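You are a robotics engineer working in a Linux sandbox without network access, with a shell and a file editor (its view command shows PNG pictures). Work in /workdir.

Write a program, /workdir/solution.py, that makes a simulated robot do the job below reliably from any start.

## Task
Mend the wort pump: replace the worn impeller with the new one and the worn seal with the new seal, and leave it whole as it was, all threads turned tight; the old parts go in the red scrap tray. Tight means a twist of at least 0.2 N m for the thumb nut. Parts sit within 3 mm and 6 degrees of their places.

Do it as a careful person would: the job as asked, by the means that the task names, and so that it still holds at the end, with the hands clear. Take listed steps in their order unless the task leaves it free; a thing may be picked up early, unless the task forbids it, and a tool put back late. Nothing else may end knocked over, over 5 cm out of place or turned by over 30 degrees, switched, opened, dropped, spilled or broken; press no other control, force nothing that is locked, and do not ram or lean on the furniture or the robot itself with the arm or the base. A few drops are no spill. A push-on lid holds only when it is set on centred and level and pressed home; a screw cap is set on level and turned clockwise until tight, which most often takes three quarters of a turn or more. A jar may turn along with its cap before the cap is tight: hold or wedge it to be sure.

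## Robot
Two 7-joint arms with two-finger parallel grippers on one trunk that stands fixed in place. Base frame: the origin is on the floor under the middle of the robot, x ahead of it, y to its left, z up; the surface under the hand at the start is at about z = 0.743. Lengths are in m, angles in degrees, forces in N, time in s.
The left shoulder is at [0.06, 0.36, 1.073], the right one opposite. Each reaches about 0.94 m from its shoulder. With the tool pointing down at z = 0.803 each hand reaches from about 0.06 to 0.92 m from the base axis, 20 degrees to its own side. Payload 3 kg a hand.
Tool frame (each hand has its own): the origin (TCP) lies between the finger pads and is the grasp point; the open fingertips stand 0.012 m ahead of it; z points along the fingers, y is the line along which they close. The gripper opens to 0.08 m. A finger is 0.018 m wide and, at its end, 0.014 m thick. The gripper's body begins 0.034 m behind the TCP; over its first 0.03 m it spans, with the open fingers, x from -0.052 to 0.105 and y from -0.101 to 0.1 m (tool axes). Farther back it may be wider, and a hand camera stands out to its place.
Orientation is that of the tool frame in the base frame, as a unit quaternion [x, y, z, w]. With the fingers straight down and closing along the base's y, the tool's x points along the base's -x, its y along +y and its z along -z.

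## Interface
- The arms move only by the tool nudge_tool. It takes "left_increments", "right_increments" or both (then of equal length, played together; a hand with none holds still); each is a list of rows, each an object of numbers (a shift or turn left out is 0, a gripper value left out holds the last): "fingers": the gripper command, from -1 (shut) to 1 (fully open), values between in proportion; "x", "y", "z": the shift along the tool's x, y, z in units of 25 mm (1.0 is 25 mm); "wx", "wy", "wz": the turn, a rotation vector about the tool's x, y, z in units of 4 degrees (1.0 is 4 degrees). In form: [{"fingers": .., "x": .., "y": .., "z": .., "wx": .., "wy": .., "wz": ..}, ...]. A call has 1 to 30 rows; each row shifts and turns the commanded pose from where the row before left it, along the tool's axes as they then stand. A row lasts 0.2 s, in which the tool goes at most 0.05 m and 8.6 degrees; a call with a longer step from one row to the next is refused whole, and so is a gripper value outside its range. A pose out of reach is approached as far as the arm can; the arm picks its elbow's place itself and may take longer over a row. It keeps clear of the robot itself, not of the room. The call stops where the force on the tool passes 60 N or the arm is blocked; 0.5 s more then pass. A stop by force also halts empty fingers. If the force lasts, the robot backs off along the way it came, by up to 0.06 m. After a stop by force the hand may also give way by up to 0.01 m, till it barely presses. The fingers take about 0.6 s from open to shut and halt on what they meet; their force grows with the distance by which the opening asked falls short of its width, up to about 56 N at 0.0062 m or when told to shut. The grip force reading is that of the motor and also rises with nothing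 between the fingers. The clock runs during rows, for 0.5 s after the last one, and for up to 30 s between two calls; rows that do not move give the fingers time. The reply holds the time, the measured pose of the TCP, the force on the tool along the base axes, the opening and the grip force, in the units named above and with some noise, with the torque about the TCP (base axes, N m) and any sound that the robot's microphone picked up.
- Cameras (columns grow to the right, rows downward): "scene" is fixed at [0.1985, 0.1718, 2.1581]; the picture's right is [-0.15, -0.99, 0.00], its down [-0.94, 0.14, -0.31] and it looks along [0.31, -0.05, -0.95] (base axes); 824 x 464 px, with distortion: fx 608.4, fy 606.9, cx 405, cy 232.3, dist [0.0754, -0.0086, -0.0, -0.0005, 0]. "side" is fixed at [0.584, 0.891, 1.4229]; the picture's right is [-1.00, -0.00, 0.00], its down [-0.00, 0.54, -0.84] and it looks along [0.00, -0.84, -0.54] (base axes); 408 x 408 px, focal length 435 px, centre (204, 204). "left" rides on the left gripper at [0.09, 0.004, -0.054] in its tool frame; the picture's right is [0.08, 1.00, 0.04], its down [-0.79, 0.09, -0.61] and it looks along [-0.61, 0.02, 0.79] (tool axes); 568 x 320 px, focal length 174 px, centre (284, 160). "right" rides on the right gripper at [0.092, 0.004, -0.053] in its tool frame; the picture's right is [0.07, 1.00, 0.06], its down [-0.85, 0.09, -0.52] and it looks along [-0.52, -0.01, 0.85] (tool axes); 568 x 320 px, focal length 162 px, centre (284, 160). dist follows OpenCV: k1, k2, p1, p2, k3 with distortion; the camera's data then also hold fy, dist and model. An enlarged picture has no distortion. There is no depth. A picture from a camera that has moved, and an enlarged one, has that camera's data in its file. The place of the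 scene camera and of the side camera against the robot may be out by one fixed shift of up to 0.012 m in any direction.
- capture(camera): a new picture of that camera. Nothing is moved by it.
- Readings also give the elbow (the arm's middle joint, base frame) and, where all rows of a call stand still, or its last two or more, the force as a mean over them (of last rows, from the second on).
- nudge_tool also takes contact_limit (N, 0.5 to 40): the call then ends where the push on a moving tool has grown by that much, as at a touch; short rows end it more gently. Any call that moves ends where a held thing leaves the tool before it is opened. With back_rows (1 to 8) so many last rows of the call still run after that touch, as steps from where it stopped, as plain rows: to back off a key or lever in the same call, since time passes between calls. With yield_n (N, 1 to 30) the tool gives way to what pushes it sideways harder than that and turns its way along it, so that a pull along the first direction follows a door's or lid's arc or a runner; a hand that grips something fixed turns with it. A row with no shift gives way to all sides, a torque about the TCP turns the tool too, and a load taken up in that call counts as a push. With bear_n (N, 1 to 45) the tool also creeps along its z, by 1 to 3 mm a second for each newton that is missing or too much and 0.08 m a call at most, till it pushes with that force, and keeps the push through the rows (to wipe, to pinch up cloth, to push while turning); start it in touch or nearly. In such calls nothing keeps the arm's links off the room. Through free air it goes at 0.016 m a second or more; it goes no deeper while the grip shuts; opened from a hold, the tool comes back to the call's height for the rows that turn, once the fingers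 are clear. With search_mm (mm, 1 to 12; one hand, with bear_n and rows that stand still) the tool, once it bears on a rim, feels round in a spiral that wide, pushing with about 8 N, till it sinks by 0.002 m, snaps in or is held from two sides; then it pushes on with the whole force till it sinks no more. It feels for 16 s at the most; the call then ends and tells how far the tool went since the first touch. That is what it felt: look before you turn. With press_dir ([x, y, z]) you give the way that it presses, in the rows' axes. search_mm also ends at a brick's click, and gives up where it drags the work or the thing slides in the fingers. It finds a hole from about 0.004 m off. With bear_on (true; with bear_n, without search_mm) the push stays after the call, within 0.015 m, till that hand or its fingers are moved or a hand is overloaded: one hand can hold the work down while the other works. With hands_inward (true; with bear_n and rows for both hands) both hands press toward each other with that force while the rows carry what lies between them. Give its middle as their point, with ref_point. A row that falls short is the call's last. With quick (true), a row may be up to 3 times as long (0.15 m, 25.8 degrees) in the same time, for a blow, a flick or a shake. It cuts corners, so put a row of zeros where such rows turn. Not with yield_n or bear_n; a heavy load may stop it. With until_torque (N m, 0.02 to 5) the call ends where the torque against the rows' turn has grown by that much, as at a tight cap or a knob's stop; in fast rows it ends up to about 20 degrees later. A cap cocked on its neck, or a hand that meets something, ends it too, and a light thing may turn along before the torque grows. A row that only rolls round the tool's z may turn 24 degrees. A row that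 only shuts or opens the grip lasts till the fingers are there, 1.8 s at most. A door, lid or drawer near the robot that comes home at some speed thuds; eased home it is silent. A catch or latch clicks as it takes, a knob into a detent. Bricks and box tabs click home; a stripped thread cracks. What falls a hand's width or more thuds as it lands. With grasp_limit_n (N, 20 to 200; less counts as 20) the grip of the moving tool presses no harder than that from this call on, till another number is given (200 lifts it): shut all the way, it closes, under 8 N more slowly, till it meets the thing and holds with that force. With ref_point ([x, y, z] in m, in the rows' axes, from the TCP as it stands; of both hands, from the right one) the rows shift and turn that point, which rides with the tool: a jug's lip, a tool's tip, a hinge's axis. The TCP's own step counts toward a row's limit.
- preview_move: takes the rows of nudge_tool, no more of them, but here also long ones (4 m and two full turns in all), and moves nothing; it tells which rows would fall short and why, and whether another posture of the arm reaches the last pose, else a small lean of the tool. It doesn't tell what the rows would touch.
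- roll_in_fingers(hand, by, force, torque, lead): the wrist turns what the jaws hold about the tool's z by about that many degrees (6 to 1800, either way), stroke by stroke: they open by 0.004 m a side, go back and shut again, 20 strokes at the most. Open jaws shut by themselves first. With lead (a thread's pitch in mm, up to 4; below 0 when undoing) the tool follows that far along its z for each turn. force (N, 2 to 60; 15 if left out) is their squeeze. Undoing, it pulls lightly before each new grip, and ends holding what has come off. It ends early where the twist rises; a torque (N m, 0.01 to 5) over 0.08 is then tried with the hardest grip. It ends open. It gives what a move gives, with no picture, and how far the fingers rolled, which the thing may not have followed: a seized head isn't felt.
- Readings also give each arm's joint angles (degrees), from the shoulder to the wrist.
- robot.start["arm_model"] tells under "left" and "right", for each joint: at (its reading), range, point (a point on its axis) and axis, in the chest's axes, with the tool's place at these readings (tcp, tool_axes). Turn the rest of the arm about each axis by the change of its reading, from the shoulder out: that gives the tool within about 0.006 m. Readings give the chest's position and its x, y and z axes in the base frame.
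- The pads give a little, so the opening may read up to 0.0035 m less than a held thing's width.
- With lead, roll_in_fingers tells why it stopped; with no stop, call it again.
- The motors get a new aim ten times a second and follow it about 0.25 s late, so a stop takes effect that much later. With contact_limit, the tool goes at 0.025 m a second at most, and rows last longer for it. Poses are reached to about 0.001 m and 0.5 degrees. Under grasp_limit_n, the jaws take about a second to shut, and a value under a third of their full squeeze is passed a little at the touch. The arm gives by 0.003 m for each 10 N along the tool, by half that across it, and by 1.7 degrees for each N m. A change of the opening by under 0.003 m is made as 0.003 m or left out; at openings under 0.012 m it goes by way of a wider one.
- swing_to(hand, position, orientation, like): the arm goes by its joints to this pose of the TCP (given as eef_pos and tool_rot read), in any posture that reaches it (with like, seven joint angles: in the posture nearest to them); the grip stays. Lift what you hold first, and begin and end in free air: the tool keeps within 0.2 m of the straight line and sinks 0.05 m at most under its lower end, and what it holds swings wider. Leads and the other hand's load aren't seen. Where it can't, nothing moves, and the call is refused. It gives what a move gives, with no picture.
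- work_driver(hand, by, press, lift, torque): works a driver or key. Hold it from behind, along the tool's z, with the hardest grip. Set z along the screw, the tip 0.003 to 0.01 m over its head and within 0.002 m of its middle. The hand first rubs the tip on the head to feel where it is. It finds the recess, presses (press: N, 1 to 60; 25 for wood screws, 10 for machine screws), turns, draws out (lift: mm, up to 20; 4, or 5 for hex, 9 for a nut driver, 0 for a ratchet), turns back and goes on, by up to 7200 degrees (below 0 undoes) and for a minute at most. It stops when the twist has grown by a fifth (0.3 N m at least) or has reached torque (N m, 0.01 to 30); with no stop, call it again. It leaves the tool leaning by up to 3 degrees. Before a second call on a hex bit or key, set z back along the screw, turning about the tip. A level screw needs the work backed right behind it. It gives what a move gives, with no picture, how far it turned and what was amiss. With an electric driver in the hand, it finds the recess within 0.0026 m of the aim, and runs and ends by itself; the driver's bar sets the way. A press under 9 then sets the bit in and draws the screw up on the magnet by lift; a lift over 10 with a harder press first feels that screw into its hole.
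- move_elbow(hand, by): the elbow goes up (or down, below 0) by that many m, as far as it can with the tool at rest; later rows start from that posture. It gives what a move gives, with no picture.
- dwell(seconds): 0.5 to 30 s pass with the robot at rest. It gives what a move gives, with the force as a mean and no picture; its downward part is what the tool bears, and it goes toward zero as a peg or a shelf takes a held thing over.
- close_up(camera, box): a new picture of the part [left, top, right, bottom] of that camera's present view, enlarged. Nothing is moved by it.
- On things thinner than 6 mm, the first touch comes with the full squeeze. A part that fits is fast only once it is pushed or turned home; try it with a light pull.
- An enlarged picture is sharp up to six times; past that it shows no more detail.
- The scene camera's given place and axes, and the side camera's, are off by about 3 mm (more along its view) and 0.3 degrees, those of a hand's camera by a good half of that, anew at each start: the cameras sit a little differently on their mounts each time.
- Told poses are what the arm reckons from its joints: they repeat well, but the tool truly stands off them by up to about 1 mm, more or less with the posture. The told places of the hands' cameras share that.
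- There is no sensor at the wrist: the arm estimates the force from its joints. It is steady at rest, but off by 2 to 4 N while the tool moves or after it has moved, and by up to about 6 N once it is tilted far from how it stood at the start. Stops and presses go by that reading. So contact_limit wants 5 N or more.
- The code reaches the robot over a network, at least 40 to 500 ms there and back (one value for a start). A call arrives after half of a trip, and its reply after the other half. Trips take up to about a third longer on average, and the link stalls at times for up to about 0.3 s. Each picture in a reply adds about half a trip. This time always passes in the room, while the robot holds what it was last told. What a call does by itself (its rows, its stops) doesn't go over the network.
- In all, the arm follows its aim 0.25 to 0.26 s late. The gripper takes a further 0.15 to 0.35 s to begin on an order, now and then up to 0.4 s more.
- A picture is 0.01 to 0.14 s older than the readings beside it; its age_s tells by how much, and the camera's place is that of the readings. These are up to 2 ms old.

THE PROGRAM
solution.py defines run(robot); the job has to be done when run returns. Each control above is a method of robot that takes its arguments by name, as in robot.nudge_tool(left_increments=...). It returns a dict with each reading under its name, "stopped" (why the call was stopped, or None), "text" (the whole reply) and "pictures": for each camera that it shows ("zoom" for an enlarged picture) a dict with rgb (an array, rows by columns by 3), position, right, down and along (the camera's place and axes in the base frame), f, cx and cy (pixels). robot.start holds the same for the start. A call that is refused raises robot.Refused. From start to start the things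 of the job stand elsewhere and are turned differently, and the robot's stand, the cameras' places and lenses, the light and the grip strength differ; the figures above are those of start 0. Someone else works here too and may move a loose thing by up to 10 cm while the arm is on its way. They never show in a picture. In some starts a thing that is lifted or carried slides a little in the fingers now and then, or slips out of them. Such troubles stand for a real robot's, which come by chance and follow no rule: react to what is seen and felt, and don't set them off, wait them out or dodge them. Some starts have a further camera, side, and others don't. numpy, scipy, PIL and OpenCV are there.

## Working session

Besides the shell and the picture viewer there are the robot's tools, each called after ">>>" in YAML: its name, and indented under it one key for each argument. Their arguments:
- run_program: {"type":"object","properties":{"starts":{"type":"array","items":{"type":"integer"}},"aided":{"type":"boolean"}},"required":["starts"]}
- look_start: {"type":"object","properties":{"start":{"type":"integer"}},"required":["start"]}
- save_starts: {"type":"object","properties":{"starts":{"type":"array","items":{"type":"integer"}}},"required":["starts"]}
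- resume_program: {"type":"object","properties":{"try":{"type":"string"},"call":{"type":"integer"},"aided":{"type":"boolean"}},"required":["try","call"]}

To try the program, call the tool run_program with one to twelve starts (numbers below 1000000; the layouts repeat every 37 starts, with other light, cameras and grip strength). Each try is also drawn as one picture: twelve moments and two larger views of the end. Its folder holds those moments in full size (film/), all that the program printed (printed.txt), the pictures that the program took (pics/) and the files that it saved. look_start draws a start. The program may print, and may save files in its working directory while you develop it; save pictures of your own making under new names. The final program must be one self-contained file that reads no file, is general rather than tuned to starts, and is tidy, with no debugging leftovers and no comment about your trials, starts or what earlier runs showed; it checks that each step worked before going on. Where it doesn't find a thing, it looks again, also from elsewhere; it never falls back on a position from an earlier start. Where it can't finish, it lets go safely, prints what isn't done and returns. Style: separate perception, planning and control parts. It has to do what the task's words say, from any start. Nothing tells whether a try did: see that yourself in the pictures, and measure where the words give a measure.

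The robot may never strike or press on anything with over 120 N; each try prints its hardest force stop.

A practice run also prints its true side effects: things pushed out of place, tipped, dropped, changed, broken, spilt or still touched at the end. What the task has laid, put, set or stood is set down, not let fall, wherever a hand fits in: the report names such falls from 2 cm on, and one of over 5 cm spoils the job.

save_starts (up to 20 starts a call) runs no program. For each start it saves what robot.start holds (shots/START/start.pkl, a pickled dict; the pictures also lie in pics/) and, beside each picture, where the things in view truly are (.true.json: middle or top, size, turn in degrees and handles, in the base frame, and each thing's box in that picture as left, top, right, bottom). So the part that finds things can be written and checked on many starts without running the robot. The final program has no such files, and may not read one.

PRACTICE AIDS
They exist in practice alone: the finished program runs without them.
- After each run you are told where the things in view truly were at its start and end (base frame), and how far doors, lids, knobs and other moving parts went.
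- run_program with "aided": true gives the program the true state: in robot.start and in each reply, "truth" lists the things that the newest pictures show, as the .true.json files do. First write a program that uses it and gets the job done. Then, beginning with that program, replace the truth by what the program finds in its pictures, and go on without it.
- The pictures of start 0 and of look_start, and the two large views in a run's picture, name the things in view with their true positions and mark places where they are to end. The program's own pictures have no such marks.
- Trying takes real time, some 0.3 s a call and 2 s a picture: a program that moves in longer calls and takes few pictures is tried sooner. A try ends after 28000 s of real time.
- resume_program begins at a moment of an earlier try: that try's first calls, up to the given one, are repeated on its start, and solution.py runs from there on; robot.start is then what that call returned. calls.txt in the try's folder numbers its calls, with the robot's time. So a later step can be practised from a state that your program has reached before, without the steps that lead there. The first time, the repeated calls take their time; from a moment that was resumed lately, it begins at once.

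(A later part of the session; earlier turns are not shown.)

```bash
cd /workdir && wc -l src/*.py && cat src/1_head.py src/4_control.py
```

```text
  142 src/1_head.py
  191 src/2a_view.py
  284 src/2b_parts.py
  272 src/3_plan.py
  234 src/4_control.py
  279 src/5_handling.py
  330 src/6_job.py
 1732 total
"""Mend the wort pump: new impeller and seal in, worn ones in the scrap tray, cover back on and nuts tight.

After the model of the work come four parts: perception (pictures to places), planning (places to hand poses),
control (hand poses to robot calls) and the job, which strings them together and checks each step.
Lengths are in m and angles in degrees, in the robot's base frame.
"""
from collections import namedtuple
from functools import cached_property
from itertools import permutations, product

import cv2
import numpy as np
from scipy import ndimage
from scipy.optimize import least_squares
from scipy.spatial.transform import Rotation

# ======================================================================================================
# Model
# ======================================================================================================

# The pump at scale 1; the scale is measured. *_Z are heights over the table.
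PLATE_R, PLATE_Z, FLANGE_R, FLANGE_Z = 0.09, 0.012, 0.063, 0.1295
SEAT_Z, SPIGOT_R, SPIGOT_Z, PIN_Z = 0.1343, 0.0247, 0.143, 0.156
STUD_CIRCLE, STUD_ANGLES, STUD_Z = 0.05145, np.array([180, 65, -65]), 0.160
IMPELLER_Z, COVER_Z, INLET_R, BORE_R = 0.157, 0.2058, 0.0115, 0.0083
NUT_SEATED_Z, NUT_ENTERED_Z, PITCH = 0.189, 0.195, 0.001

# Each kind of part at scale 1: its size, how wide it is between the fingers and how far below its top it is taken.
Kind = namedtuple('Kind', 'radius height grip_width grip_depth')
NUT = Kind(0.0136, 0.0412, 0.026, 0.002)
COVER = Kind(0.073, 0.0665, 0.023, 0.0152)
IMPELLER = Kind(0.0226, 0.0433, 0.044, -0.001)
SEAL = Kind(0.030, 0.005, 0.005, -0.0078)

# The surroundings, which do not scale.
ROUGH_TABLE_Z = 0.743
WORK_MIDDLE, WORK_REACH = (0.68, 0.0), (0.48, 0.85)       # the part of the room ahead that is looked at
REST_H, TRAY_FLOOR, TRAY_H = 0.016, 0.004, 0.033

FINGERTIP = 0.012      # how far the fingertips stand ahead of the TCP
SIDES = ('left', 'right')
UP = np.array([0.0, 0.0, 1.0])

# A hand pose: the TCP, the turn about the vertical and the lean about the fingers' closing line.
Pose = namedtuple('Pose', 'pos yaw lean')
# The scrap tray: the middle of its floor, the heading of its long side and its size.
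Tray = namedtuple('Tray', 'middle yaw length width')


class Trouble(Exception):
    """A step did not work."""


class Refusal(Trouble):
    """The robot refused a call."""


class Pump:
    """The fixed body of the pump: the foot of its axis, its scale and the heading of the cover's outlet."""

    def __init__(self, foot, scale, outlet):
        self.foot, self.scale, self.outlet = foot, scale, outlet

    def axis(self, height):
        return self.foot + height * self.scale * UP

    def studs(self, height):
        return self.axis(height) + STUD_CIRCLE * self.scale * heading(self.outlet + STUD_ANGLES)


class Part:
    """A loose part as last known: the middle of its top, and its own axes, of which the last points up when it stands."""

    def __init__(self, name, kind, scale, top=None, yaw=0.0, fitted=False):
        self.name, self.kind, self.scale = name, kind, scale
        self.radius, self.height, self.grip_width, self.grip_depth = (scale * size for size in kind)
        self.top, self.axes = top, about_z(yaw)
        self.fitted = fitted        # whether it is in the pump
        self.felt = fitted          # whether its place is known better than one picture can tell
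        self.lost = False           # whether it has left the fingers unbidden and not been seen since

    foot = property(lambda self: self.top - self.height * self.axes[:, 2])
    middle = property(lambda self: (self.top + self.foot) / 2)
    yaw = property(lambda self: bearing(self.axes[:, 0]))
    tilt = property(lambda self: np.degrees(np.arccos(np.clip(self.axes[2, 2], -1, 1))))


def heading(angle):
    """Level unit vectors at these angles from the x axis."""
    angle = np.radians(angle)
    return np.stack([np.cos(angle), np.sin(angle), np.zeros_like(angle)], axis=-1)


def bearing(vector):
    return float(np.degrees(np.arctan2(vector[1], vector[0])))


def wrap(angle, period=360):
    return (angle + period / 2) % period - period / 2


def unit(vectors):
    return vectors / np.linalg.norm(vectors, axis=-1, keepdims=True)


def at(point, z):
    """The point at height z over or under this one."""
    return np.array([point[0], point[1], z])


def apart(a, b):
    """Level distance."""
    return np.linalg.norm(np.asarray(a)[..., :2] - np.asarray(b)[..., :2], axis=-1)


def about_z(angle):
    return np.column_stack([heading(float(angle)), heading(angle + 90.0), UP])


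def about(axis, angle):
    return Rotation.from_rotvec(angle * axis, degrees=True).as_matrix()


def tool_axes(pose):
    return Rotation.from_euler('ZY', [pose.yaw, -pose.lean], degrees=True).as_matrix() @ np.diag([-1.0, 1.0, -1.0])


def shifted(pose, by):
    return pose._replace(pos=pose.pos + by)


def raised(pose, by):
    return shifted(pose, by * UP)


def line(start, end, step, turn):
    """Evenly spaced poses after start, up to end, no more than step and turn apart."""
    count = max(np.linalg.norm(end.pos - start.pos) / step, np.hypot(end.yaw - start.yaw, end.lean - start.lean) / turn)
    shares = np.linspace(0, 1, int(np.ceil(max(count, 1))) + 1)[1:]
    return [Pose(*(a + (b - a) * share for a, b in zip(start, end))) for share in shares]


# ======================================================================================================
# Control
# ======================================================================================================

FULL_GRIP = 200
TOUCH = 7       # the push that counts as a touch, in N


class Link:
    """Passes calls to the robot and keeps the newest readings."""

    def __init__(self, robot):
        self.robot, self.readings = robot, dict(robot.start)

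    def call(self, name, **arguments):
        try:
            reply = getattr(self.robot, name)(**arguments)
        except self.robot.Refused as refusal:
            raise Refusal(f'{name} was refused: {refusal}') from refusal
        self.readings.update(reply)
        return reply


class Arm:
    """Moves one hand. Rows add to the commanded pose, which is not read out, so it is tracked here as the aim."""

    def __init__(self, link, side):
        self.link, self.side = link, side
        chest = np.array(link.readings['chest position'])
        self.reach = Reach(side, chest + link.readings['arm_model'][side]['point'][0])
        self.hold = None
        self.take_aim()

    def _read(self, name):
        return np.array(self.link.readings[f'{self.side}_{name}'], float)

    pos = property(lambda self: self._read('eef_pos'))
    axes = property(lambda self: Rotation.from_quat(self._read('tool_rot')).as_matrix())
    width = property(lambda self: float(self._read('width')))
    force = property(lambda self: self._read('ft_force'))
    twist = property(lambda self: self._read('torque')[2])

    @property
    def pose(self):
        """The measured pose; the last joint tells which whole turn the yaw is in."""
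        axes = self.axes
        roll = self._read('joint angles')[6] * (1 if self.side == 'left' else -1)
        rough = bearing(self.pos - self.reach.shoulder) + roll
        return Pose(self.pos, rough + wrap(bearing(axes[:, 1]) - 90 - rough), np.degrees(np.arcsin(-axes[2, 0])))

    def centred(self, point):
        """The point moved to midway between the fingers, where the middle of a gripped thing must be."""
        closing = heading(self.pose.yaw + 90)
        return point + closing * (closing @ (self.pos - point))

    def take_aim(self):
        """Reckon the next move from where the hand is measured to be."""
        self.aim, self._aim_axes, self._free_moves = self.pose, self.axes, 0
        if abs(self.aim.lean) < 2:
            self.aim = self.aim._replace(lean=0.0)

    def _trim_aim(self):
        """In free air the hand stands at its aim, give or take friction: average that out over the moves."""
        error = self.pos - self.aim.pos
        self._free_moves = 1 if np.linalg.norm(error) > 0.002 else min(self._free_moves + 1, 8)
        turn = Rotation.from_matrix(self._aim_axes.T @ self.axes).as_rotvec()
        self.aim = shifted(self.aim, error / self._free_moves)
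        self._aim_axes = self._aim_axes @ Rotation.from_rotvec(turn / self._free_moves).as_matrix()

    def nudge(self, rows, **options):
        return self._call('nudge_tool', **{f'{self.side}_increments': rows}, **options)

    def _call(self, name, **arguments):
        """Returns why the hand stopped short, or None."""
        reply = self.link.call(name, **arguments)
        stopped = reply['stopped'] or ('out of reach' if 'out of reach' in reply['text'] else None)
        if self.hold:
            part = self.hold.part
            part.top, part.axes = self.hold.placed(self.pos, self.axes)
            if 'left the tool' in (stopped or '') or self.width < 0.4 * part.grip_width:
                self.hold, part.lost = None, True
                self.take_aim()
                raise Trouble(f'the {part.name} slipped out of the fingers')
        return stopped

    def follow(self, poses, opening=None, **limits):
        """Go through the poses, a row each, with the fingers going to this opening. Returns why it stopped short, or None."""
        for first in range(0, len(poses), 30):
            rows, pos, axes = [], self.aim.pos, self._aim_axes
            for pose in poses[first:first + 30]:
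                shift = axes.T @ (pose.pos - pos) / 0.025
                turn = Rotation.from_matrix(axes.T @ tool_axes(pose)).as_rotvec(degrees=True) / 4
                rows.append(dict(zip(('x', 'y', 'z', 'wx', 'wy', 'wz'), np.round([*shift, *turn], 6).tolist())))
                pos, axes = pose.pos, tool_axes(pose)
            if opening is not None:
                rows[0]['fingers'] = self._fingers(opening)
            stopped = self.nudge(rows, **limits)
            if stopped and "row's line" in stopped and np.linalg.norm(pos - self.aim.pos) > 0.001:
                way = unit(pos - self.aim.pos)
                self.aim = shifted(self.aim, way * (way @ (self.pos - self.aim.pos)))
            elif stopped:
                self.take_aim()
            if stopped:
                return stopped
            self.aim, self._aim_axes = pose, axes
        return None

    def move(self, pose, step=0.01, turn=8, **options):
        return self.follow(line(self.aim, pose, step, turn), **options)

    def fly(self, corners, opening=None):
        """Go quickly through free air from corner to corner, as far as they are in reach."""
        poses = []
        for start, end in zip([self.aim] + corners, corners):
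            poses += map(self.reach.nearest, line(start, end, 0.04 if end.pos[2] > start.pos[2] - 0.001 else 0.03, 8))
        stopped = self.follow(poses, opening)
        if stopped and np.linalg.norm(self.pos - poses[-1].pos) > 0.005:
            raise Trouble(f'the {self.side} hand was stopped on its way: {stopped}')
        self._trim_aim()

    def travel(self, up, over, goal, opening=None):
        """Fly up, across and down. Long ways go by the joints, since rows alone let the upper arm twist by and by."""
        if up.pos[2] > self.aim.pos[2] + 0.001:
            self.fly([up])
        if apart(up.pos, over.pos) > LONG_WAY:
            self._swing(self.reach.nearest(over))
        self.fly([over, goal], opening)

    def _swing(self, pose):
        """Go to the pose by the joints, if the robot finds a way."""
        try:
            stopped = self._call('swing_to', hand=self.side, position=pose.pos.tolist(),
                                 orientation=Rotation.from_matrix(tool_axes(pose)).as_quat().tolist(),
                                 like=[float(angle) for angle in self.reach.posture(pose)])
        except Refusal:
            return
        self.take_aim()
        if stopped:
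            raise Trouble(f'the {self.side} hand was stopped on its way: {stopped}')

    def creep(self, pose, step=0.004):
        """Go slowly toward the pose. Returns whether something was met."""
        return bool(self.move(pose, step, contact_limit=TOUCH))

    def touch(self, pose):
        """Creep at a pace fit to meet something hard."""
        return self.creep(pose, 0.0018)

    def roll(self, yaw, rise=0.0, **limits):
        """Turn about the vertical, rising evenly. Returns why the hand stopped short, or None."""
        end = raised(self.aim, rise)._replace(yaw=yaw)
        if self.aim.lean:
            return self.move(end, **limits)
        return self.follow([self.aim] + line(self.aim, end, 0.01, 22.5), **limits)

    def push(self, depth):
        """Aim this far below the present aim (above it if negative). Returns whether the hand goes along."""
        before, self._free_moves = self.pos[2], 0
        self.move(raised(self.aim, -depth), step=0.003)
        return (before - self.pos[2]) / depth > 0.55

    def press(self, z, most):
        """Push down until the hand stalls at about height z. Returns whether it does before it lags by most."""
        while self.pos[2] - self.aim.pos[2] < most:
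            before = self.pos[2]
            self.push(np.clip(min(before - z, most - before + self.aim.pos[2]), 0.003, 0.009))
            if before - self.pos[2] < 0.0007 and self.pos[2] < z + 0.002 and self.pos[2] - self.aim.pos[2] > 0.005:
                return self.pos[2] > z - 0.0025
        return False

    def ease(self):
        """Stop pushing or pulling."""
        self.move(self.aim._replace(pos=at(self.aim.pos, self.pos[2])))

    def stir(self, depth, radius):
        """Aim this much lower and circle in a widening spiral, so that what the fingers hold slips onto its seat."""
        middle = raised(self.aim, -depth)
        self.follow([shifted(middle, share * radius * heading(1080 * share)) for share in np.linspace(0.15, 1, 24)] + [middle])

    def feel_for_hole(self, force, reach_mm):
        """Bear down and feel round in a spiral until the held part sinks."""
        down = -self.axes[2]
        self.nudge([{'x': 0.0}] * 2, bear_n=force, search_mm=reach_mm, press_dir=down.tolist())
        self.take_aim()

    @staticmethod
    def _fingers(opening):
        return float(np.clip(opening / 0.04 - 1, -1, 1))

    def open(self, opening):
        self.hold = None
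        self.nudge([{'fingers': self._fingers(opening)}], grasp_limit_n=FULL_GRIP)

    def shut(self, force=FULL_GRIP):
        """Returns the width of what is held."""
        self.nudge([{'fingers': -1.0}], grasp_limit_n=force)
        return self.width


class Camera:
    """Takes pictures with the scene camera, or with the one on an arm's hand."""

    def __init__(self, link, name, arm=None):
        self.link, self.name, self.arm = link, name, arm
        self.error = np.zeros(3)        # true place less told place; of a hand's camera, in tool axes
        self._lessons = 0
        self.first, self._first_frame = self._view(link.robot.start['pictures'][name]), self._frame()

    def _frame(self):
        return (self.arm.pos, self.arm.axes) if self.arm else (np.zeros(3), np.eye(3))

    def _view(self, picture):
        pos, axes = self._frame()
        return View(picture, axes @ self.error, (pos, axes, self.arm.width) if self.arm else None)

    def learn(self, miss):
        """Take into the mean error that a thing was truly this far from where it was seen."""
        self._lessons += 1
        self.error = self.error + miss @ self._frame()[1] / self._lessons

    def whole(self):
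        return self._view(self.link.call('capture', camera=self.name)['pictures'][self.name])

    def close(self, point, radius):
        """An enlarged view of what lies within radius of the point."""
        (pos, axes), (first_pos, first_axes) = self._frame(), self._first_frame
        point = first_pos + first_axes @ axes.T @ (point - pos)
        size = np.array(self.first.rgb.shape[1::-1])
        half = np.minimum(max(radius * self.first.focal[0] / max(self.first.depth(point), 0.01), size[1] / 12), size / 2)
        middle = np.clip(self.first.pixels(point), half, size - half)
        box = np.round([*(middle - half), *(middle + half)]).astype(int).tolist()
        return self._view(self.link.call('close_up', camera=self.name, box=box)['pictures']['zoom'])
```

```bash
cd /workdir && cat src/5_handling.py
```

```text
# ======================================================================================================
# The job
# ======================================================================================================

SEEN = 0.5          # the share of a part's outline that must be found in a picture
HOVER = 0.06        # how far above a grip the hand looks at the part
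TRIES = 5


class Handler:
    """Finds, takes, carries and sets down parts with either hand. One hand works at a time; the other rests."""

    def __init__(self, robot):
        link = Link(robot)
        self.arms = {side: Arm(link, side) for side in SIDES}
        self.cameras = {side: Camera(link, side, arm) for side, arm in self.arms.items()}
        self.scene = Camera(link, 'scene')
        self.bench = None

    def reaches(self, first):
        return [first.reach] + [arm.reach for arm in self.arms.values() if arm is not first]

    def nearest_arm(self, points):
        return min(self.arms.values(), key=lambda arm: apart(points, arm.reach.shoulder).max())

    def rest(self, but=None):
        for arm in self.arms.values():
            if arm is not but and apart(arm.pos, arm.reach.rest().pos) > 0.03:
                arm.travel(*plan_path(arm.reach, arm.aim, arm.reach.rest(), self.bench))

    def go(self, arm, goal, opening=None):
        self.rest(but=arm)
        arm.travel(*plan_path(arm.reach, arm.aim, goal, self.bench, arm.hold), opening)

    # ---- Looking

    def calibrate(self):
        """Draw both hands back and see by their fingers how their cameras sit."""
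        for side, arm in self.arms.items():
            camera, rest = self.cameras[side], arm.reach.rest()
            for yaw in (0, 40, -40):
                arm.fly([rest._replace(yaw=yaw)], 0.08)
                error = camera_error(camera.close(arm.pos, 0.036))
                if error is not None:
                    camera.error = camera.error + error
                    break

    def survey(self):
        """Find the pump, the tray and the room on the table. Returns the tops of the nuts."""
        for guess in pump_candidates(self.scene.whole()):
            view = self.scene.close(guess.axis(0.17), 0.1)
            found = measure_pump([view], guess, 0.008, 0)
            if found:
                break
        else:
            raise Trouble('the pump was not seen')
        rough = found[0]
        self.map_bench(rough)
        self.bench.parts = [Part('cover', COVER, rough.scale, rough.axis(COVER_Z + 0.02))]
        arm, views = self.nearest_arm(rough.studs(0)), []
        for yaw in sorted(arm.reach.yaws(rough.foot, 120, rough.outlet + 60), reverse=arm.side == 'left'):
            self.go(arm, Pose(rough.axis(COVER_Z) + 0.07 * UP, yaw, 0.0), 0.08)
            views.append(self.cameras[arm.side].close(rough.axis(NUT_SEATED_Z), 0.065))
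        found = measure_pump(views, rough, 0.028, 0.028)
        if not found:
            raise Trouble('the pump could not be measured')
        seen, knobs = found
        top_z = self.feel_height(arm, [seen.axis(COVER_Z)])
        spots = plan_spots([arm.reach], Part('fingers', NUT, 1), self.bench)
        table_z = self.feel_height(arm, [at(spot, seen.foot[2]) for spot in spots])
        pump = Pump(at(seen.foot, table_z), (top_z - table_z) / COVER_Z, seen.outlet)
        self.scene.error = self.scene.error + fixed_camera_error(view, rough, pump)
        self.map_bench(pump)
        return knobs + pump.axis(COVER_Z) - seen.axis(COVER_Z)

    def map_bench(self, pump):
        self.rest()
        views = [self.scene.whole()] + [camera.first for camera in self.cameras.values()]
        tray = next(filter(None, (find_tray(view, pump) for view in views)), None)
        if not tray:
            raise Trouble('the scrap tray was not seen')
        floor = box_of_shifts((tray.length / 2 - 0.01, tray.width / 2 - 0.01, 0), 0.02) @ about_z(tray.yaw).T
        known = [(*point, 0.005) for point in tray.middle + floor + TRAY_H * UP]
        self.bench = Bench(pump, tray, [], *map_table(views, pump, known + [(*pump.axis(COVER_Z), PLATE_R * pump.scale)]))

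    def feel_height(self, arm, points):
        """The height of a surface, felt with the fingertips at one of these points where it was seen."""
        for point in points:
            pose = Pose(point + FINGERTIP * UP, bearing(point - arm.reach.shoulder), 0.0)
            self.go(arm, raised(pose, 0.04), 0.012)
            if not arm.creep(raised(pose, 0.008)):
                arm.touch(raised(pose, -0.012))
            if not arm.push(0.004) and abs(arm.pos[2] - pose.pos[2]) < 0.008:
                return arm.pos[2] - FINGERTIP
        raise Trouble('nothing was felt where a surface was seen')

    def accept(self, part, sightings):
        """Take the best sighting that is not another part of the same kind as the part's place; False if none."""
        others = [other.top for other in self.bench.parts if other is not part and other.kind is part.kind]
        for top, axes, support in sightings:
            if support > SEEN and all(np.linalg.norm(top - other) > part.radius for other in others):
                part.top, part.axes, part.felt, part.lost = top, axes, False, False
                return True
        return False

    def sight(self, arm, part):
        """Look at a part from the hand that hovers over it. Returns whether it is there."""
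        view = self.cameras[arm.side].close(part.middle, part.radius + 0.03)
        if part.kind is SEAL:
            return self.accept(part, find_ring(view, part, part.top, self.bench.table_z + np.array([0, TRAY_FLOOR, REST_H])))
        return self.accept(part, find_upright(view, part, part.top, 0.025))

    def confirm(self, arm, part, learn=False):
        """Sight a part; where its place was known by touch and it is seen near there, that place stands.

        With learn, the difference is put down to the camera.
        """
        top, axes, felt = part.top, part.axes, part.felt
        if not self.sight(arm, part):
            return False
        if felt and apart(top, part.top) < (0.005 if learn else 0.002):
            if learn:
                self.cameras[arm.side].learn(top - part.top)
            part.top, part.felt = top, True
            if part.kind is NUT or np.abs(axes - part.axes).max() < 0.025:
                part.axes = axes
        return True

    def search(self, part):
        """Look all over the table for a part, beginning where it was last known."""
        bench, reach = self.bench, 0.13
        near = bench.pump.foot if part.top is None else part.top
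        self.rest()
        middles = near + box_of_shifts((0.55, 0.8, 0), 2 * reach)
        for middle in sorted(middles, key=lambda point: apart(point, near)):
            if np.abs(bench.spots - middle)[:, :2].max(axis=1).min() < reach + 0.08:
                view = self.scene.close(at(middle, bench.table_z), reach + 0.05)
                if self.accept(part, find_upright(view, part, at(middle, bench.table_z + part.height), reach + 0.01)):
                    return
        raise Trouble(f'the {part.name} was not found')

    def gauge(self, arm):
        """See how the held part sits, and follow what it has slid in the fingers since the last look."""
        part, before = arm.hold.part, arm.hold.seen
        view = self.cameras[arm.side].close(part.middle, part.radius + 0.02)
        top, axes, support = find_held(view, part, part.top, part.axes)[0]
        if support < SEEN:
            arm.shut()
            return
        if part.kind is SEAL:
            part.top, part.axes = top, axes
        elif before:
            shift, swing = top - arm.pos - arm.axes @ before[0], axes @ (arm.axes @ before[1]).T
            if np.linalg.norm(np.cross(shift, unit(top - view.place))) < 0.0008 and np.linalg.norm(swing[:2, 2]) < 0.03:
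                return
            part.top, part.axes = part.top + shift, swing @ part.axes
        arm.hold = Hold(part, arm.pos, arm.axes, ((top - arm.pos) @ arm.axes, arm.axes.T @ axes))

    def check_tray(self, arm):
        """Look at the tray from the hand that hovers over it. Returns whether it is still in its place."""
        bench = self.bench
        tray = find_tray(self.cameras[arm.side].whole(), bench.pump, bench.tray)
        if tray and apart(tray.middle, bench.tray.middle) < 0.015:
            return True
        arm.travel(*plan_path(arm.reach, arm.aim, arm.reach.rest(), bench, arm.hold))
        tray = find_tray(self.scene.whole(), bench.pump, bench.tray)
        if not tray:
            raise Trouble('the scrap tray was not seen')
        shift = tray.middle - bench.tray.middle
        for part in bench.parts:
            part.top = part.top + shift * in_tray(part, bench.tray)
        bench.tray = tray
        return False

    # ---- Moving parts

    def grasp(self, arm, part, grip, force=FULL_GRIP):
        """Go down to the grip and shut. Returns whether the part is held; if not, the hand is open above it again."""
        above = arm.aim
        arm.move(raised(grip, 0.035))
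        arm.creep(grip)
        if arm.pos[2] < grip.pos[2] + 0.003 and abs(arm.shut(force) - part.grip_width) < 0.0015 + 0.06 * part.grip_width:
            if part.kind is not SEAL:
                part.top = arm.centred(part.top)
            arm.hold = Hold(part, arm.pos, arm.axes)
            self.gauge(arm)
            return True
        arm.open(opening_for(part))
        arm.move(above)
        return False

    def seize(self, part, first, lean=0, cost=None):
        """Grip a part where it stands, with this arm if that can. Returns the arm that holds it."""
        for _ in range(TRIES):
            reach, grip = plan_grip(self.reaches(first), part, self.bench, lean, cost)
            arm, planned = self.arms[reach.side], part.top
            self.go(arm, raised(grip, HOVER), opening_for(part))
            if not self.confirm(arm, part):
                self.search(part)
            elif apart(planned, part.top) < 0.012:
                grip = amend_grip(reach, part, self.bench, grip)
                if grip and self.grasp(arm, part, grip):
                    return arm
        raise Trouble(f'the {part.name} could not be gripped')

    def bring(self, part, arm, lean=0, cost=None):
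        """Get a part into this hand with about this lean, if need be by way of a place that is handier."""
        for _ in range(TRIES):
            taker = self.seize(part, arm, lean, cost)
            if taker is arm and abs(arm.hold.lean - lean) < 8:
                return
            self.park(taker, [taker.reach, arm.reach])
        raise Trouble(f'the {part.name} could not be got into the {arm.side} hand')

    def let_go(self, arm, opening=None):
        """Stop pressing, open and rise."""
        opening = opening or opening_for(arm.hold.part)
        arm.ease()
        arm.open(opening)
        arm.fly([raised(arm.aim, 0.005), raised(arm.aim, 0.015), raised(arm.aim, HOVER)])

    def set_down(self, arm, pose):
        """Stand the held part where this pose was to put it, and see that it is there."""
        part = arm.hold.part
        foot = arm.hold.placed(pose.pos, tool_axes(pose))[0] - arm.hold.depth * UP
        self.gauge(arm)
        pose = arm.hold.pose_for(foot + arm.hold.depth * UP, pose.yaw)
        arm.move(raised(pose, 0.03))
        if arm.creep(raised(pose, 0.012)):
            raise Trouble(f'something is in the way of the {part.name}')
        arm.touch(raised(pose, -0.015))
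        self.let_go(arm)
        part.top, part.axes, part.felt = at(part.foot, foot[2] + part.height), about_z(part.yaw), part.kind is not SEAL
        if not self.confirm(arm, part, learn=True):
            self.search(part)

    def park(self, arm, reaches):
        """Stand the held part on the table where these arms can take it."""
        for spot in plan_spots(reaches, arm.hold.part, self.bench):
            pose = plan_set_down(arm.reach, arm.hold, arm.aim.yaw, [spot], self.bench)
            if pose:
                self.go(arm, raised(pose, HOVER))
                return self.set_down(arm, pose)
        raise Trouble(f'no room to put the {arm.hold.part.name} down')

    def recover(self):
        """After a mishap: get the hands empty and clear, and find what has been lost."""
        for arm in self.arms.values():
            if apart(arm.pos, arm.reach.rest().pos) > 0.03 or arm.hold:
                arm.take_aim()
                if arm.hold and not arm.hold.part.fitted:
                    arm.move(arm.reach.nearest(raised(arm.aim, HOVER)), step=0.004)
                    self.park(arm, [arm.reach])
                else:
                    self.let_go(arm, min(arm.width + 0.008, 0.08))
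        for part in self.bench.parts if self.bench else []:
            if part.lost:
                self.search(part)

    def scrap(self, part):
        """Put a part into the tray, from the hand that holds it or from the table."""
        for _ in range(TRIES):
            nearest = self.nearest_arm(self.bench.tray.middle)
            arm = next((arm for arm in self.arms.values() if arm.hold), None)
            if not arm and in_tray(part, self.bench.tray):
                return
            arm = arm or self.seize(part, nearest)
            for look in (True, False):
                pose = plan_set_down(arm.reach, arm.hold, arm.aim.yaw, tray_places(self.bench.tray), self.bench)
                if not pose:
                    self.park(arm, [arm.reach, nearest.reach])
                    break
                self.go(arm, raised(pose, HOVER))
                if not look or self.check_tray(arm):
                    self.set_down(arm, pose)
                    break
        raise Trouble(f'the {part.name} did not get into the tray')
```

```bash
cd /workdir && cat src/6_job.py; cat dev/x1.py; cat dev/mk.sh; cat dev/ed.py
```

```text
TIGHT = 0.55        # the twist that a tight nut must bear, in N m: well above what is asked, since the reading is rough
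NUT_GRIP = 30       # the squeeze for running a nut down: the pads slip before the thread is strained, in N


class Repair:
    """The steps of the job."""

    def __init__(self, robot):
        self.hands = Handler(robot)
        self.parts, self.seats = {}, {}     # by name; a seat is the top and yaw that a part has in the pump

    bench = property(lambda self: self.hands.bench)
    pump = property(lambda self: self.bench.pump)
    fitter = property(lambda self: self.hands.nearest_arm(self.pump.studs(0)))

    def steps(self):
        nuts = [f'nut {number}' for number in (1, 2, 3)]
        return ([('survey the table', self.survey)]
                + [(f'take {nut} off', self.remove_nut, nut) for nut in nuts]
                + [('take the cover off', self.remove_cover),
                   ('scrap the worn impeller', self.scrap_impeller), ('scrap the worn seal', self.scrap_seal),
                   ('fit the new impeller', self.fit_impeller), ('fit the new seal', self.fit_seal),
                   ('put the cover on', self.fit_cover)]
                + [(f'put {nut} on', self.fit_nut, nut) for nut in nuts]
                + [('tighten the nuts', self.tighten, nuts), ('draw the hands back', self.hands.rest)])

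    def survey(self):
        self.hands.calibrate()
        knobs = self.hands.survey()
        pump = self.pump
        fitted = [(f'nut {index + 1}', NUT, top) for index, top in enumerate(knobs)]
        fitted += [('cover', COVER, pump.axis(COVER_Z)), ('worn impeller', IMPELLER, pump.axis(IMPELLER_Z)),
                   ('worn seal', SEAL, pump.axis(SEAT_Z + SEAL.height))]
        self.bench.parts = [Part(name, kind, pump.scale, top, pump.outlet, True) for name, kind, top in fitted]
        for part in (Part('new impeller', IMPELLER, pump.scale), Part('new seal', SEAL, pump.scale)):
            self.hands.search(part)
            self.bench.parts.append(part)
        self.parts = {part.name: part for part in self.bench.parts}
        self.parts['worn impeller'].axes = about_z(pump.outlet + 30)
        seal = self.parts['new seal']
        seal.top = self.hands.scene.first.at_height(seal.top, seal.top[2] + REST_H)
        self.bench.clutter = np.vstack([self.bench.clutter[apart(self.bench.clutter, seal.top) > 0.075],
                                        (*at(seal.top, self.bench.table_z), 0.055)])
        self.bench.clutter = self.bench.clutter[apart(self.bench.clutter, self.parts['new impeller'].top) > 0.06]

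    # ---- Nuts

    def reach_for_nut(self, nut, undoing):
        """Plan the strokes and bring the open fingers round the knob, ready for the first."""
        strokes = plan_strokes(self.hands.reaches(self.fitter), nut.top, self.bench.posts(nut))
        arm = self.hands.arms[strokes.reach.side]
        grip = Pose(nut.top - nut.grip_depth * UP, strokes.low if undoing else strokes.high, strokes.lean)
        self.hands.go(arm, raised(grip, 0.035), nut.grip_width + 0.008)
        arm.move(raised(grip, 0.02))
        if arm.creep(raised(grip, 0.004)):
            raise Trouble(f'the fingers did not get round {nut.name}')
        return arm, strokes

    @staticmethod
    def surround_nut(arm, nut, yaw):
        """Turn the open fingers back to this yaw and lower them round the knob."""
        if arm.aim.yaw != yaw:
            arm.roll(yaw)
        arm.move(arm.aim._replace(pos=nut.top - nut.grip_depth * UP))

    @staticmethod
    def grip_nut(arm, nut, force):
        if abs(arm.shut(force) - nut.grip_width) > 0.003:
            raise Trouble(f'{nut.name} is not between the fingers')
        nut.top = arm.centred(nut.top)

    @staticmethod
    def release_nut(arm, nut):
        nut.top = arm.centred(nut.top)
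        arm.open(nut.grip_width + 0.008)
        arm.fly([arm.aim._replace(pos=nut.top + 0.003 * UP)])

    def remove_nut(self, name):
        nut, entered = self.parts[name], self.pump.axis(NUT_ENTERED_Z)[2]
        if not nut.fitted:
            return
        arm, (_, _, low, high) = self.reach_for_nut(nut, True)
        for _ in range(int(12 * 360 / (high - low))):
            self.surround_nut(arm, nut, low)
            self.grip_nut(arm, nut, FULL_GRIP)
            rise = np.clip(entered - nut.top[2], 0, PITCH * (high - low) / 360)
            arm.roll(high, rise)
            nut.top = nut.top + rise * UP
            if arm.push(-0.004) and arm.push(-0.008):
                break
            self.release_nut(arm, nut)
        else:
            raise Trouble(f'{name} does not come off')
        self.seats[name] = at(nut.top, entered), 0.0
        nut.top, nut.fitted = arm.pos + nut.grip_depth * UP, False
        arm.hold = Hold(nut, arm.pos, arm.axes)
        arm.move(raised(arm.aim, 0.025))
        self.hands.gauge(arm)
        self.hands.park(arm, [arm.reach])

    def fit_nut(self, name):
        nut, (seat, _) = self.parts[name], self.seats[name]
        if not nut.fitted:
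            reach, lean, _, high = plan_strokes(self.hands.reaches(self.fitter), seat, self.bench.posts(nut))
            arm = self.hands.arms[reach.side]
            self.hands.bring(nut, arm, lean)
            self.hands.go(arm, raised(arm.hold.pose_for(seat, high), 0.06))
            self.hands.gauge(arm)
            _, _, low, high = plan_strokes([reach], seat, self.bench.posts(nut), [arm.hold.lean])
            self.enter(arm, arm.hold.pose_for(seat, high), 0.003, 10)
            arm.follow([raised(arm.hold.pose_for(nut.top, yaw), -0.002 - PITCH * (high - yaw) / 360)
                        for yaw in np.arange(high, low, -8)], until_torque=1.0)
            if arm.push(-0.008):
                raise Trouble(f'{name} did not catch its thread')
            nut.top, nut.axes, nut.fitted = seat - PITCH * (high - arm.aim.yaw) / 360 * UP, np.eye(3), True
            self.release_nut(arm, nut)
        self.wind_down(nut, self.pump.axis(NUT_SEATED_Z)[2] + 0.002)

    def wind_down(self, nut, z):
        """Turn a nut clockwise until by count its top is at height z, or it is tight. Returns whether it is tight."""
        arm, (_, _, low, high) = self.reach_for_nut(nut, False)
        counted, lowest, tight = nut.top[2], self.pump.axis(NUT_SEATED_Z)[2], False
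        while counted > z and not tight:
            self.surround_nut(arm, nut, high)
            tight = counted < lowest and self.is_tight(arm, nut)
            if not tight:
                self.grip_nut(arm, nut, NUT_GRIP)
                arm.roll(low, -PITCH * (high - low) / 360)
                counted -= PITCH * (high - low) / 360
                nut.top = at(nut.top, max(counted, lowest))
            self.release_nut(arm, nut)
        return tight

    def is_tight(self, arm, nut):
        """Turn degree by degree, first with open fingers to learn the wrist's own friction, then with the hardest grip."""
        def twists(count):
            for _ in range(count):
                arm.move(arm.aim._replace(yaw=arm.aim.yaw - 1))
                yield arm.twist

        idle = np.mean(list(twists(5))[1:])
        self.grip_nut(arm, nut, FULL_GRIP)
        return any(twist > idle + TIGHT for twist in twists(6))

    def tighten(self, names):
        """Turn the nuts tight, twice round, as the cover may settle."""
        for name in 2 * names:
            if not self.wind_down(self.parts[name], self.pump.axis(NUT_SEATED_Z)[2] - 0.006):
                raise Trouble(f'{name} does not get tight')

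    # ---- Cover and impeller

    def enter(self, arm, home, depth, force):
        """Lower the held part toward its home pose, feeling for the way in, until it is less than depth above it."""
        self.hands.go(arm, raised(home, depth + 0.02))
        arm.touch(raised(home, -0.004))
        if arm.pos[2] > home.pos[2] + depth:
            arm.push(0.003)
        if arm.pos[2] > home.pos[2] + depth:
            arm.feel_for_hole(force, 5)
        if not home.pos[2] - 0.003 < arm.pos[2] < home.pos[2] + depth:
            raise Trouble(f'the {arm.hold.part.name} does not find its way in')

    def over_seat(self, part, period):
        """Carry the held part over its seat and see how it sits in the hand. Returns the hand's pose for home."""
        arm, (top, yaw) = self.fitter, self.seats[part.name]
        poses = [arm.hold.pose_for(top, turned) for turned in arm.reach.yaws(top, period, yaw - arm.hold.turn)]
        home = best_pose(arm.reach, poses, self.bench.posts(part), opening_for(part))
        if not home:
            raise Trouble(f'the {part.name} sits badly in the hand')
        self.hands.go(arm, raised(home, 0.07))
        self.hands.gauge(arm)
        return arm.hold.pose_for(top, home.yaw + wrap(yaw - arm.hold.turn - home.yaw, period))

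    def cover_grip_cost(self, pose):
        """The camera should face the cover's three lugs, and the wrist must have that turn over the pump too."""
        turn = wrap(pose.yaw - self.parts['cover'].yaw)
        over = [Pose(self.pump.foot, yaw, 0.0) for yaw in self.fitter.reach.yaws(self.pump.foot, 360, self.pump.outlet + turn)]
        return abs(turn) / 60 if over and self.fitter.reach.strain(over[0]) < 0.93 else np.inf

    def draw_off(self, part, height, cost=None):
        """Grip a part of the pump, note its seat and pull it straight up."""
        arm = self.hands.seize(part, self.fitter, cost=cost)
        seat = part.top, part.yaw
        if arm.move(raised(arm.aim, height), step=0.004) or arm.aim.pos[2] - arm.pos[2] > 0.003:
            raise Trouble(f'the {part.name} does not come off')
        part.fitted = False
        return arm, seat

    def remove_cover(self):
        if self.parts['cover'].fitted:
            arm, self.seats['cover'] = self.draw_off(self.parts['cover'], 0.035, self.cover_grip_cost)
            self.hands.park(arm, [arm.reach])

    def fit_cover(self):
        arm, cover = self.fitter, self.parts['cover']
        self.hands.bring(cover, arm, cost=self.cover_grip_cost)
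        home = self.over_seat(cover, 360)
        self.enter(arm, home, 0.005, 20)
        if not arm.press(home.pos[2], 0.012):
            raise Trouble('the cover does not go home')
        self.hands.let_go(arm)
        cover.top, cover.axes, cover.fitted = self.pump.axis(COVER_Z), about_z(self.pump.outlet), True

    def scrap_impeller(self):
        worn = self.parts['worn impeller']
        if worn.fitted:
            _, self.seats['new impeller'] = self.draw_off(worn, 0.08)
        self.hands.scrap(worn)

    def fit_impeller(self):
        arm, impeller = self.fitter, self.parts['new impeller']
        self.hands.bring(impeller, arm)
        home = self.over_seat(impeller, 60)
        self.enter(arm, home, impeller.height - 0.002, 30)
        if not arm.press(home.pos[2], 0.027):
            raise Trouble('the new impeller does not go home')
        self.hands.let_go(arm)
        impeller.top, impeller.axes, impeller.fitted = self.pump.axis(IMPELLER_Z), about_z(impeller.yaw), True

    # ---- Seals

    def over_spigot(self, across, height):
        """The fitter's pose with its fingertips at this height of the pump, either side of the axis in this direction."""
        reach, point = self.fitter.reach, self.pump.axis(height) + FINGERTIP * UP
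        return min((Pose(point, yaw, 0.0) for yaw in reach.yaws(point, 180, across + 90)), key=reach.strain)

    def lift_seal(self, seal):
        """Lift a seal off the spigot by its rim and leave it on top, off centre."""
        arm, across = self.fitter, self.pump.outlet + 22
        grip = self.over_spigot(across, SEAT_Z + 0.001)
        self.hands.go(arm, raised(grip, 0.04), 2 * seal.radius + 0.009)
        if not arm.creep(grip) and abs(arm.shut(30) - 2 * seal.radius) < 0.004:
            arm.move(raised(arm.aim, 0.0105 * seal.scale), step=0.005)
            arm.move(shifted(arm.aim, 0.008 * heading(across)), step=0.005)
        self.hands.let_go(arm, 2 * seal.radius + 0.006)

    def shove_seal(self, seal):
        """Push a seal that hangs on the spigot farther off centre, until there is room for a finger inside its high side."""
        arm, way = self.fitter, bearing(seal.top - self.pump.foot)
        pose = self.over_spigot(way + 90, SPIGOT_Z + 0.002)
        start, end = (shifted(pose, (offset - seal.radius - 0.009) * heading(way))
                      for offset in (apart(seal.top, self.pump.foot) - 0.003, 0.0195 * seal.scale))
        self.hands.go(arm, raised(start, 0.03), 0.0)
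        if not arm.creep(start):
            arm.creep(end, 0.003)
            arm.move(shifted(arm.aim, -0.002 * heading(way)))
        self.hands.go(arm, raised(pose, HOVER), 0.08)

    def pick_seal_off(self, seal):
        """Take a seal off the pump by its wall."""
        arm = self.fitter
        for _ in range(2 * TRIES):
            grip = plan_perched_grip(arm.reach, seal, self.bench)
            if grip:
                self.hands.go(arm, raised(grip, HOVER), opening_for(seal))
                if self.hands.grasp(arm, seal, grip):
                    seal.fitted = False
                    if not arm.creep(raised(arm.aim, 0.04)):
                        return
                    seal.fitted = True
                    self.hands.let_go(arm)
            elif 0.005 < apart(seal.top, self.pump.foot):
                self.shove_seal(seal)
            else:
                self.lift_seal(seal)
            if not self.hands.sight(arm, seal):
                raise Trouble(f'the {seal.name} was not seen')
        raise Trouble(f'the {seal.name} does not come off')

    def scrap_seal(self):
        worn = self.parts['worn seal']
        if worn.fitted:
            self.pick_seal_off(worn)
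        self.hands.scrap(worn)

    def fit_seal(self):
        arm, seal, impeller = self.fitter, self.parts['new seal'], self.parts['new impeller']
        self.hands.bring(seal, arm)
        top = impeller.top + (FINGERTIP + 0.0008 + seal.grip_depth) * UP
        poses = [arm.hold.pose_for(top, yaw) for yaw in arm.reach.yaws(top, 10)]
        pose = best_pose(arm.reach, poses, self.pump_studs(), 0.012)
        self.hands.go(arm, raised(pose, 0.025))
        self.hands.gauge(arm)
        pose = arm.hold.pose_for(top, pose.yaw)
        arm.move(raised(pose, 0.012))
        arm.creep(pose._replace(pos=at(pose.pos, impeller.top[2] + FINGERTIP + 0.0008)))
        self.hands.let_go(arm, 0.012)
        seal.top = self.pump.axis(SPIGOT_Z)
        if not self.hands.sight(arm, seal):
            raise Trouble('the new seal was not seen on the pump')
        self.seat_seal(seal)

    def seat_seal(self, seal):
        """Press the seal lightly all round. Where it rides on the spigot's edge, centre it between the fingers."""
        arm, home_count = self.fitter, 0
        for across in (90, 32, 148) * 4:
            home = self.over_spigot(self.pump.outlet + across, SEAT_Z + SEAL.height)
            self.hands.go(arm, raised(home, 0.025), 2 * seal.radius - 0.007)
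            arm.touch(home)
            home_count = home_count + 1 if arm.press(home.pos[2], 0.006) else 0
            if home_count == 3:
                seal.top, seal.axes, seal.fitted = self.pump.axis(SEAT_Z + SEAL.height), np.eye(3), True
                return
            if not home_count:
                arm.move(raised(home, 0.02))
                arm.open(2 * seal.radius + 0.012)
                if not arm.creep(raised(home, -0.002)) and abs(arm.shut(20) - 2 * seal.radius) < 0.004:
                    arm.stir(0.003, 0.0015)
                arm.open(2 * seal.radius + 0.008)
        raise Trouble('the new seal does not go home')

    def pump_studs(self):
        return np.column_stack([self.pump.studs(STUD_Z), np.full(3, 0.003)])


def run(robot):
    repair = Repair(robot)
    steps, mishaps = repair.steps(), 0
    while steps and mishaps < TRIES:
        _, step, *arguments = steps[0]
        try:
            if mishaps:
                repair.hands.recover()
            step(*arguments)
            steps, mishaps = steps[1:], 0
        except Trouble as trouble:
            print(f'Setback: {trouble}.')
            mishaps += 1
    print('Not done: ' + ', '.join(step[0] for step in steps) if steps else 'The pump is mended.')
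RESUME=('040_start23',371,'fit the new seal'); UNTIL='fit the new seal'
def x(self):
    arm,seal=self.fitter,self.parts['new seal']; arm.take_aim(); foot=self.pump.foot.copy()
    def tr(tag):
        self.hands.cameras[arm.side].close(self.pump.axis(SPIGOT_Z),0.045); t=TRUTH['new seal'][0]
        log(tag, mm(tmid(t)-self.pump.axis(SEAT_Z+0.0025)), t['tilt'])
    for i,err in enumerate(((0,0,0),(1.2,0,0),(0,1.2,0),(-1,-1,0),(-1,1.2,0),(1.2,-1,0))):
        self.pump.foot=foot+np.array(err)/1000
        try: self.seat_seal(seal)
        except Trouble as t: log('TROUBLE',t)
        self.pump.foot=foot; tr('done')
        low=self.over_spigot(self.pump.outlet+90,SEAT_Z); self.hands.go(arm,raised(low,0.03),2*seal.radius+0.008); arm.creep(low); arm.shut(20); arm.move(raised(low,0.011+0.004*(i%2)),step=0.005)
        arm.move(shifted(arm.aim,0.002*heading(i*70.0))); arm.open(2*seal.radius+0.008); tr('reset')
Repair.fit_seal=x
cd /workdir; cat src/*.py dev/harness.py > solution.py; [ -n "$1" ] && printf '%s\n' "$1" >> solution.py; python3 -m py_compile solution.py; python3 -m pyflakes solution.py 2>/dev/null | head
def sub(f,a,b):
    f='/workdir/'+f; s=open(f).read(); assert s.count(a)==1,(f,a,s.count(a)); open(f,'w').write(s.replace(a,b))
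def between(f,a,b,new):
    f='/workdir/'+f; s=open(f).read(); assert s.count(a)==1,(f,a,s.count(a)); i=s.index(a); j=s.index(b,i+1) if b else len(s); open(f,'w').write(s[:i]+new+s[j:])
H,V,P,L,C,J,K='src/1_head.py','src/2a_view.py','src/2b_parts.py','src/3_plan.py','src/4_control.py','src/5_handling.py','src/6_job.py'
```

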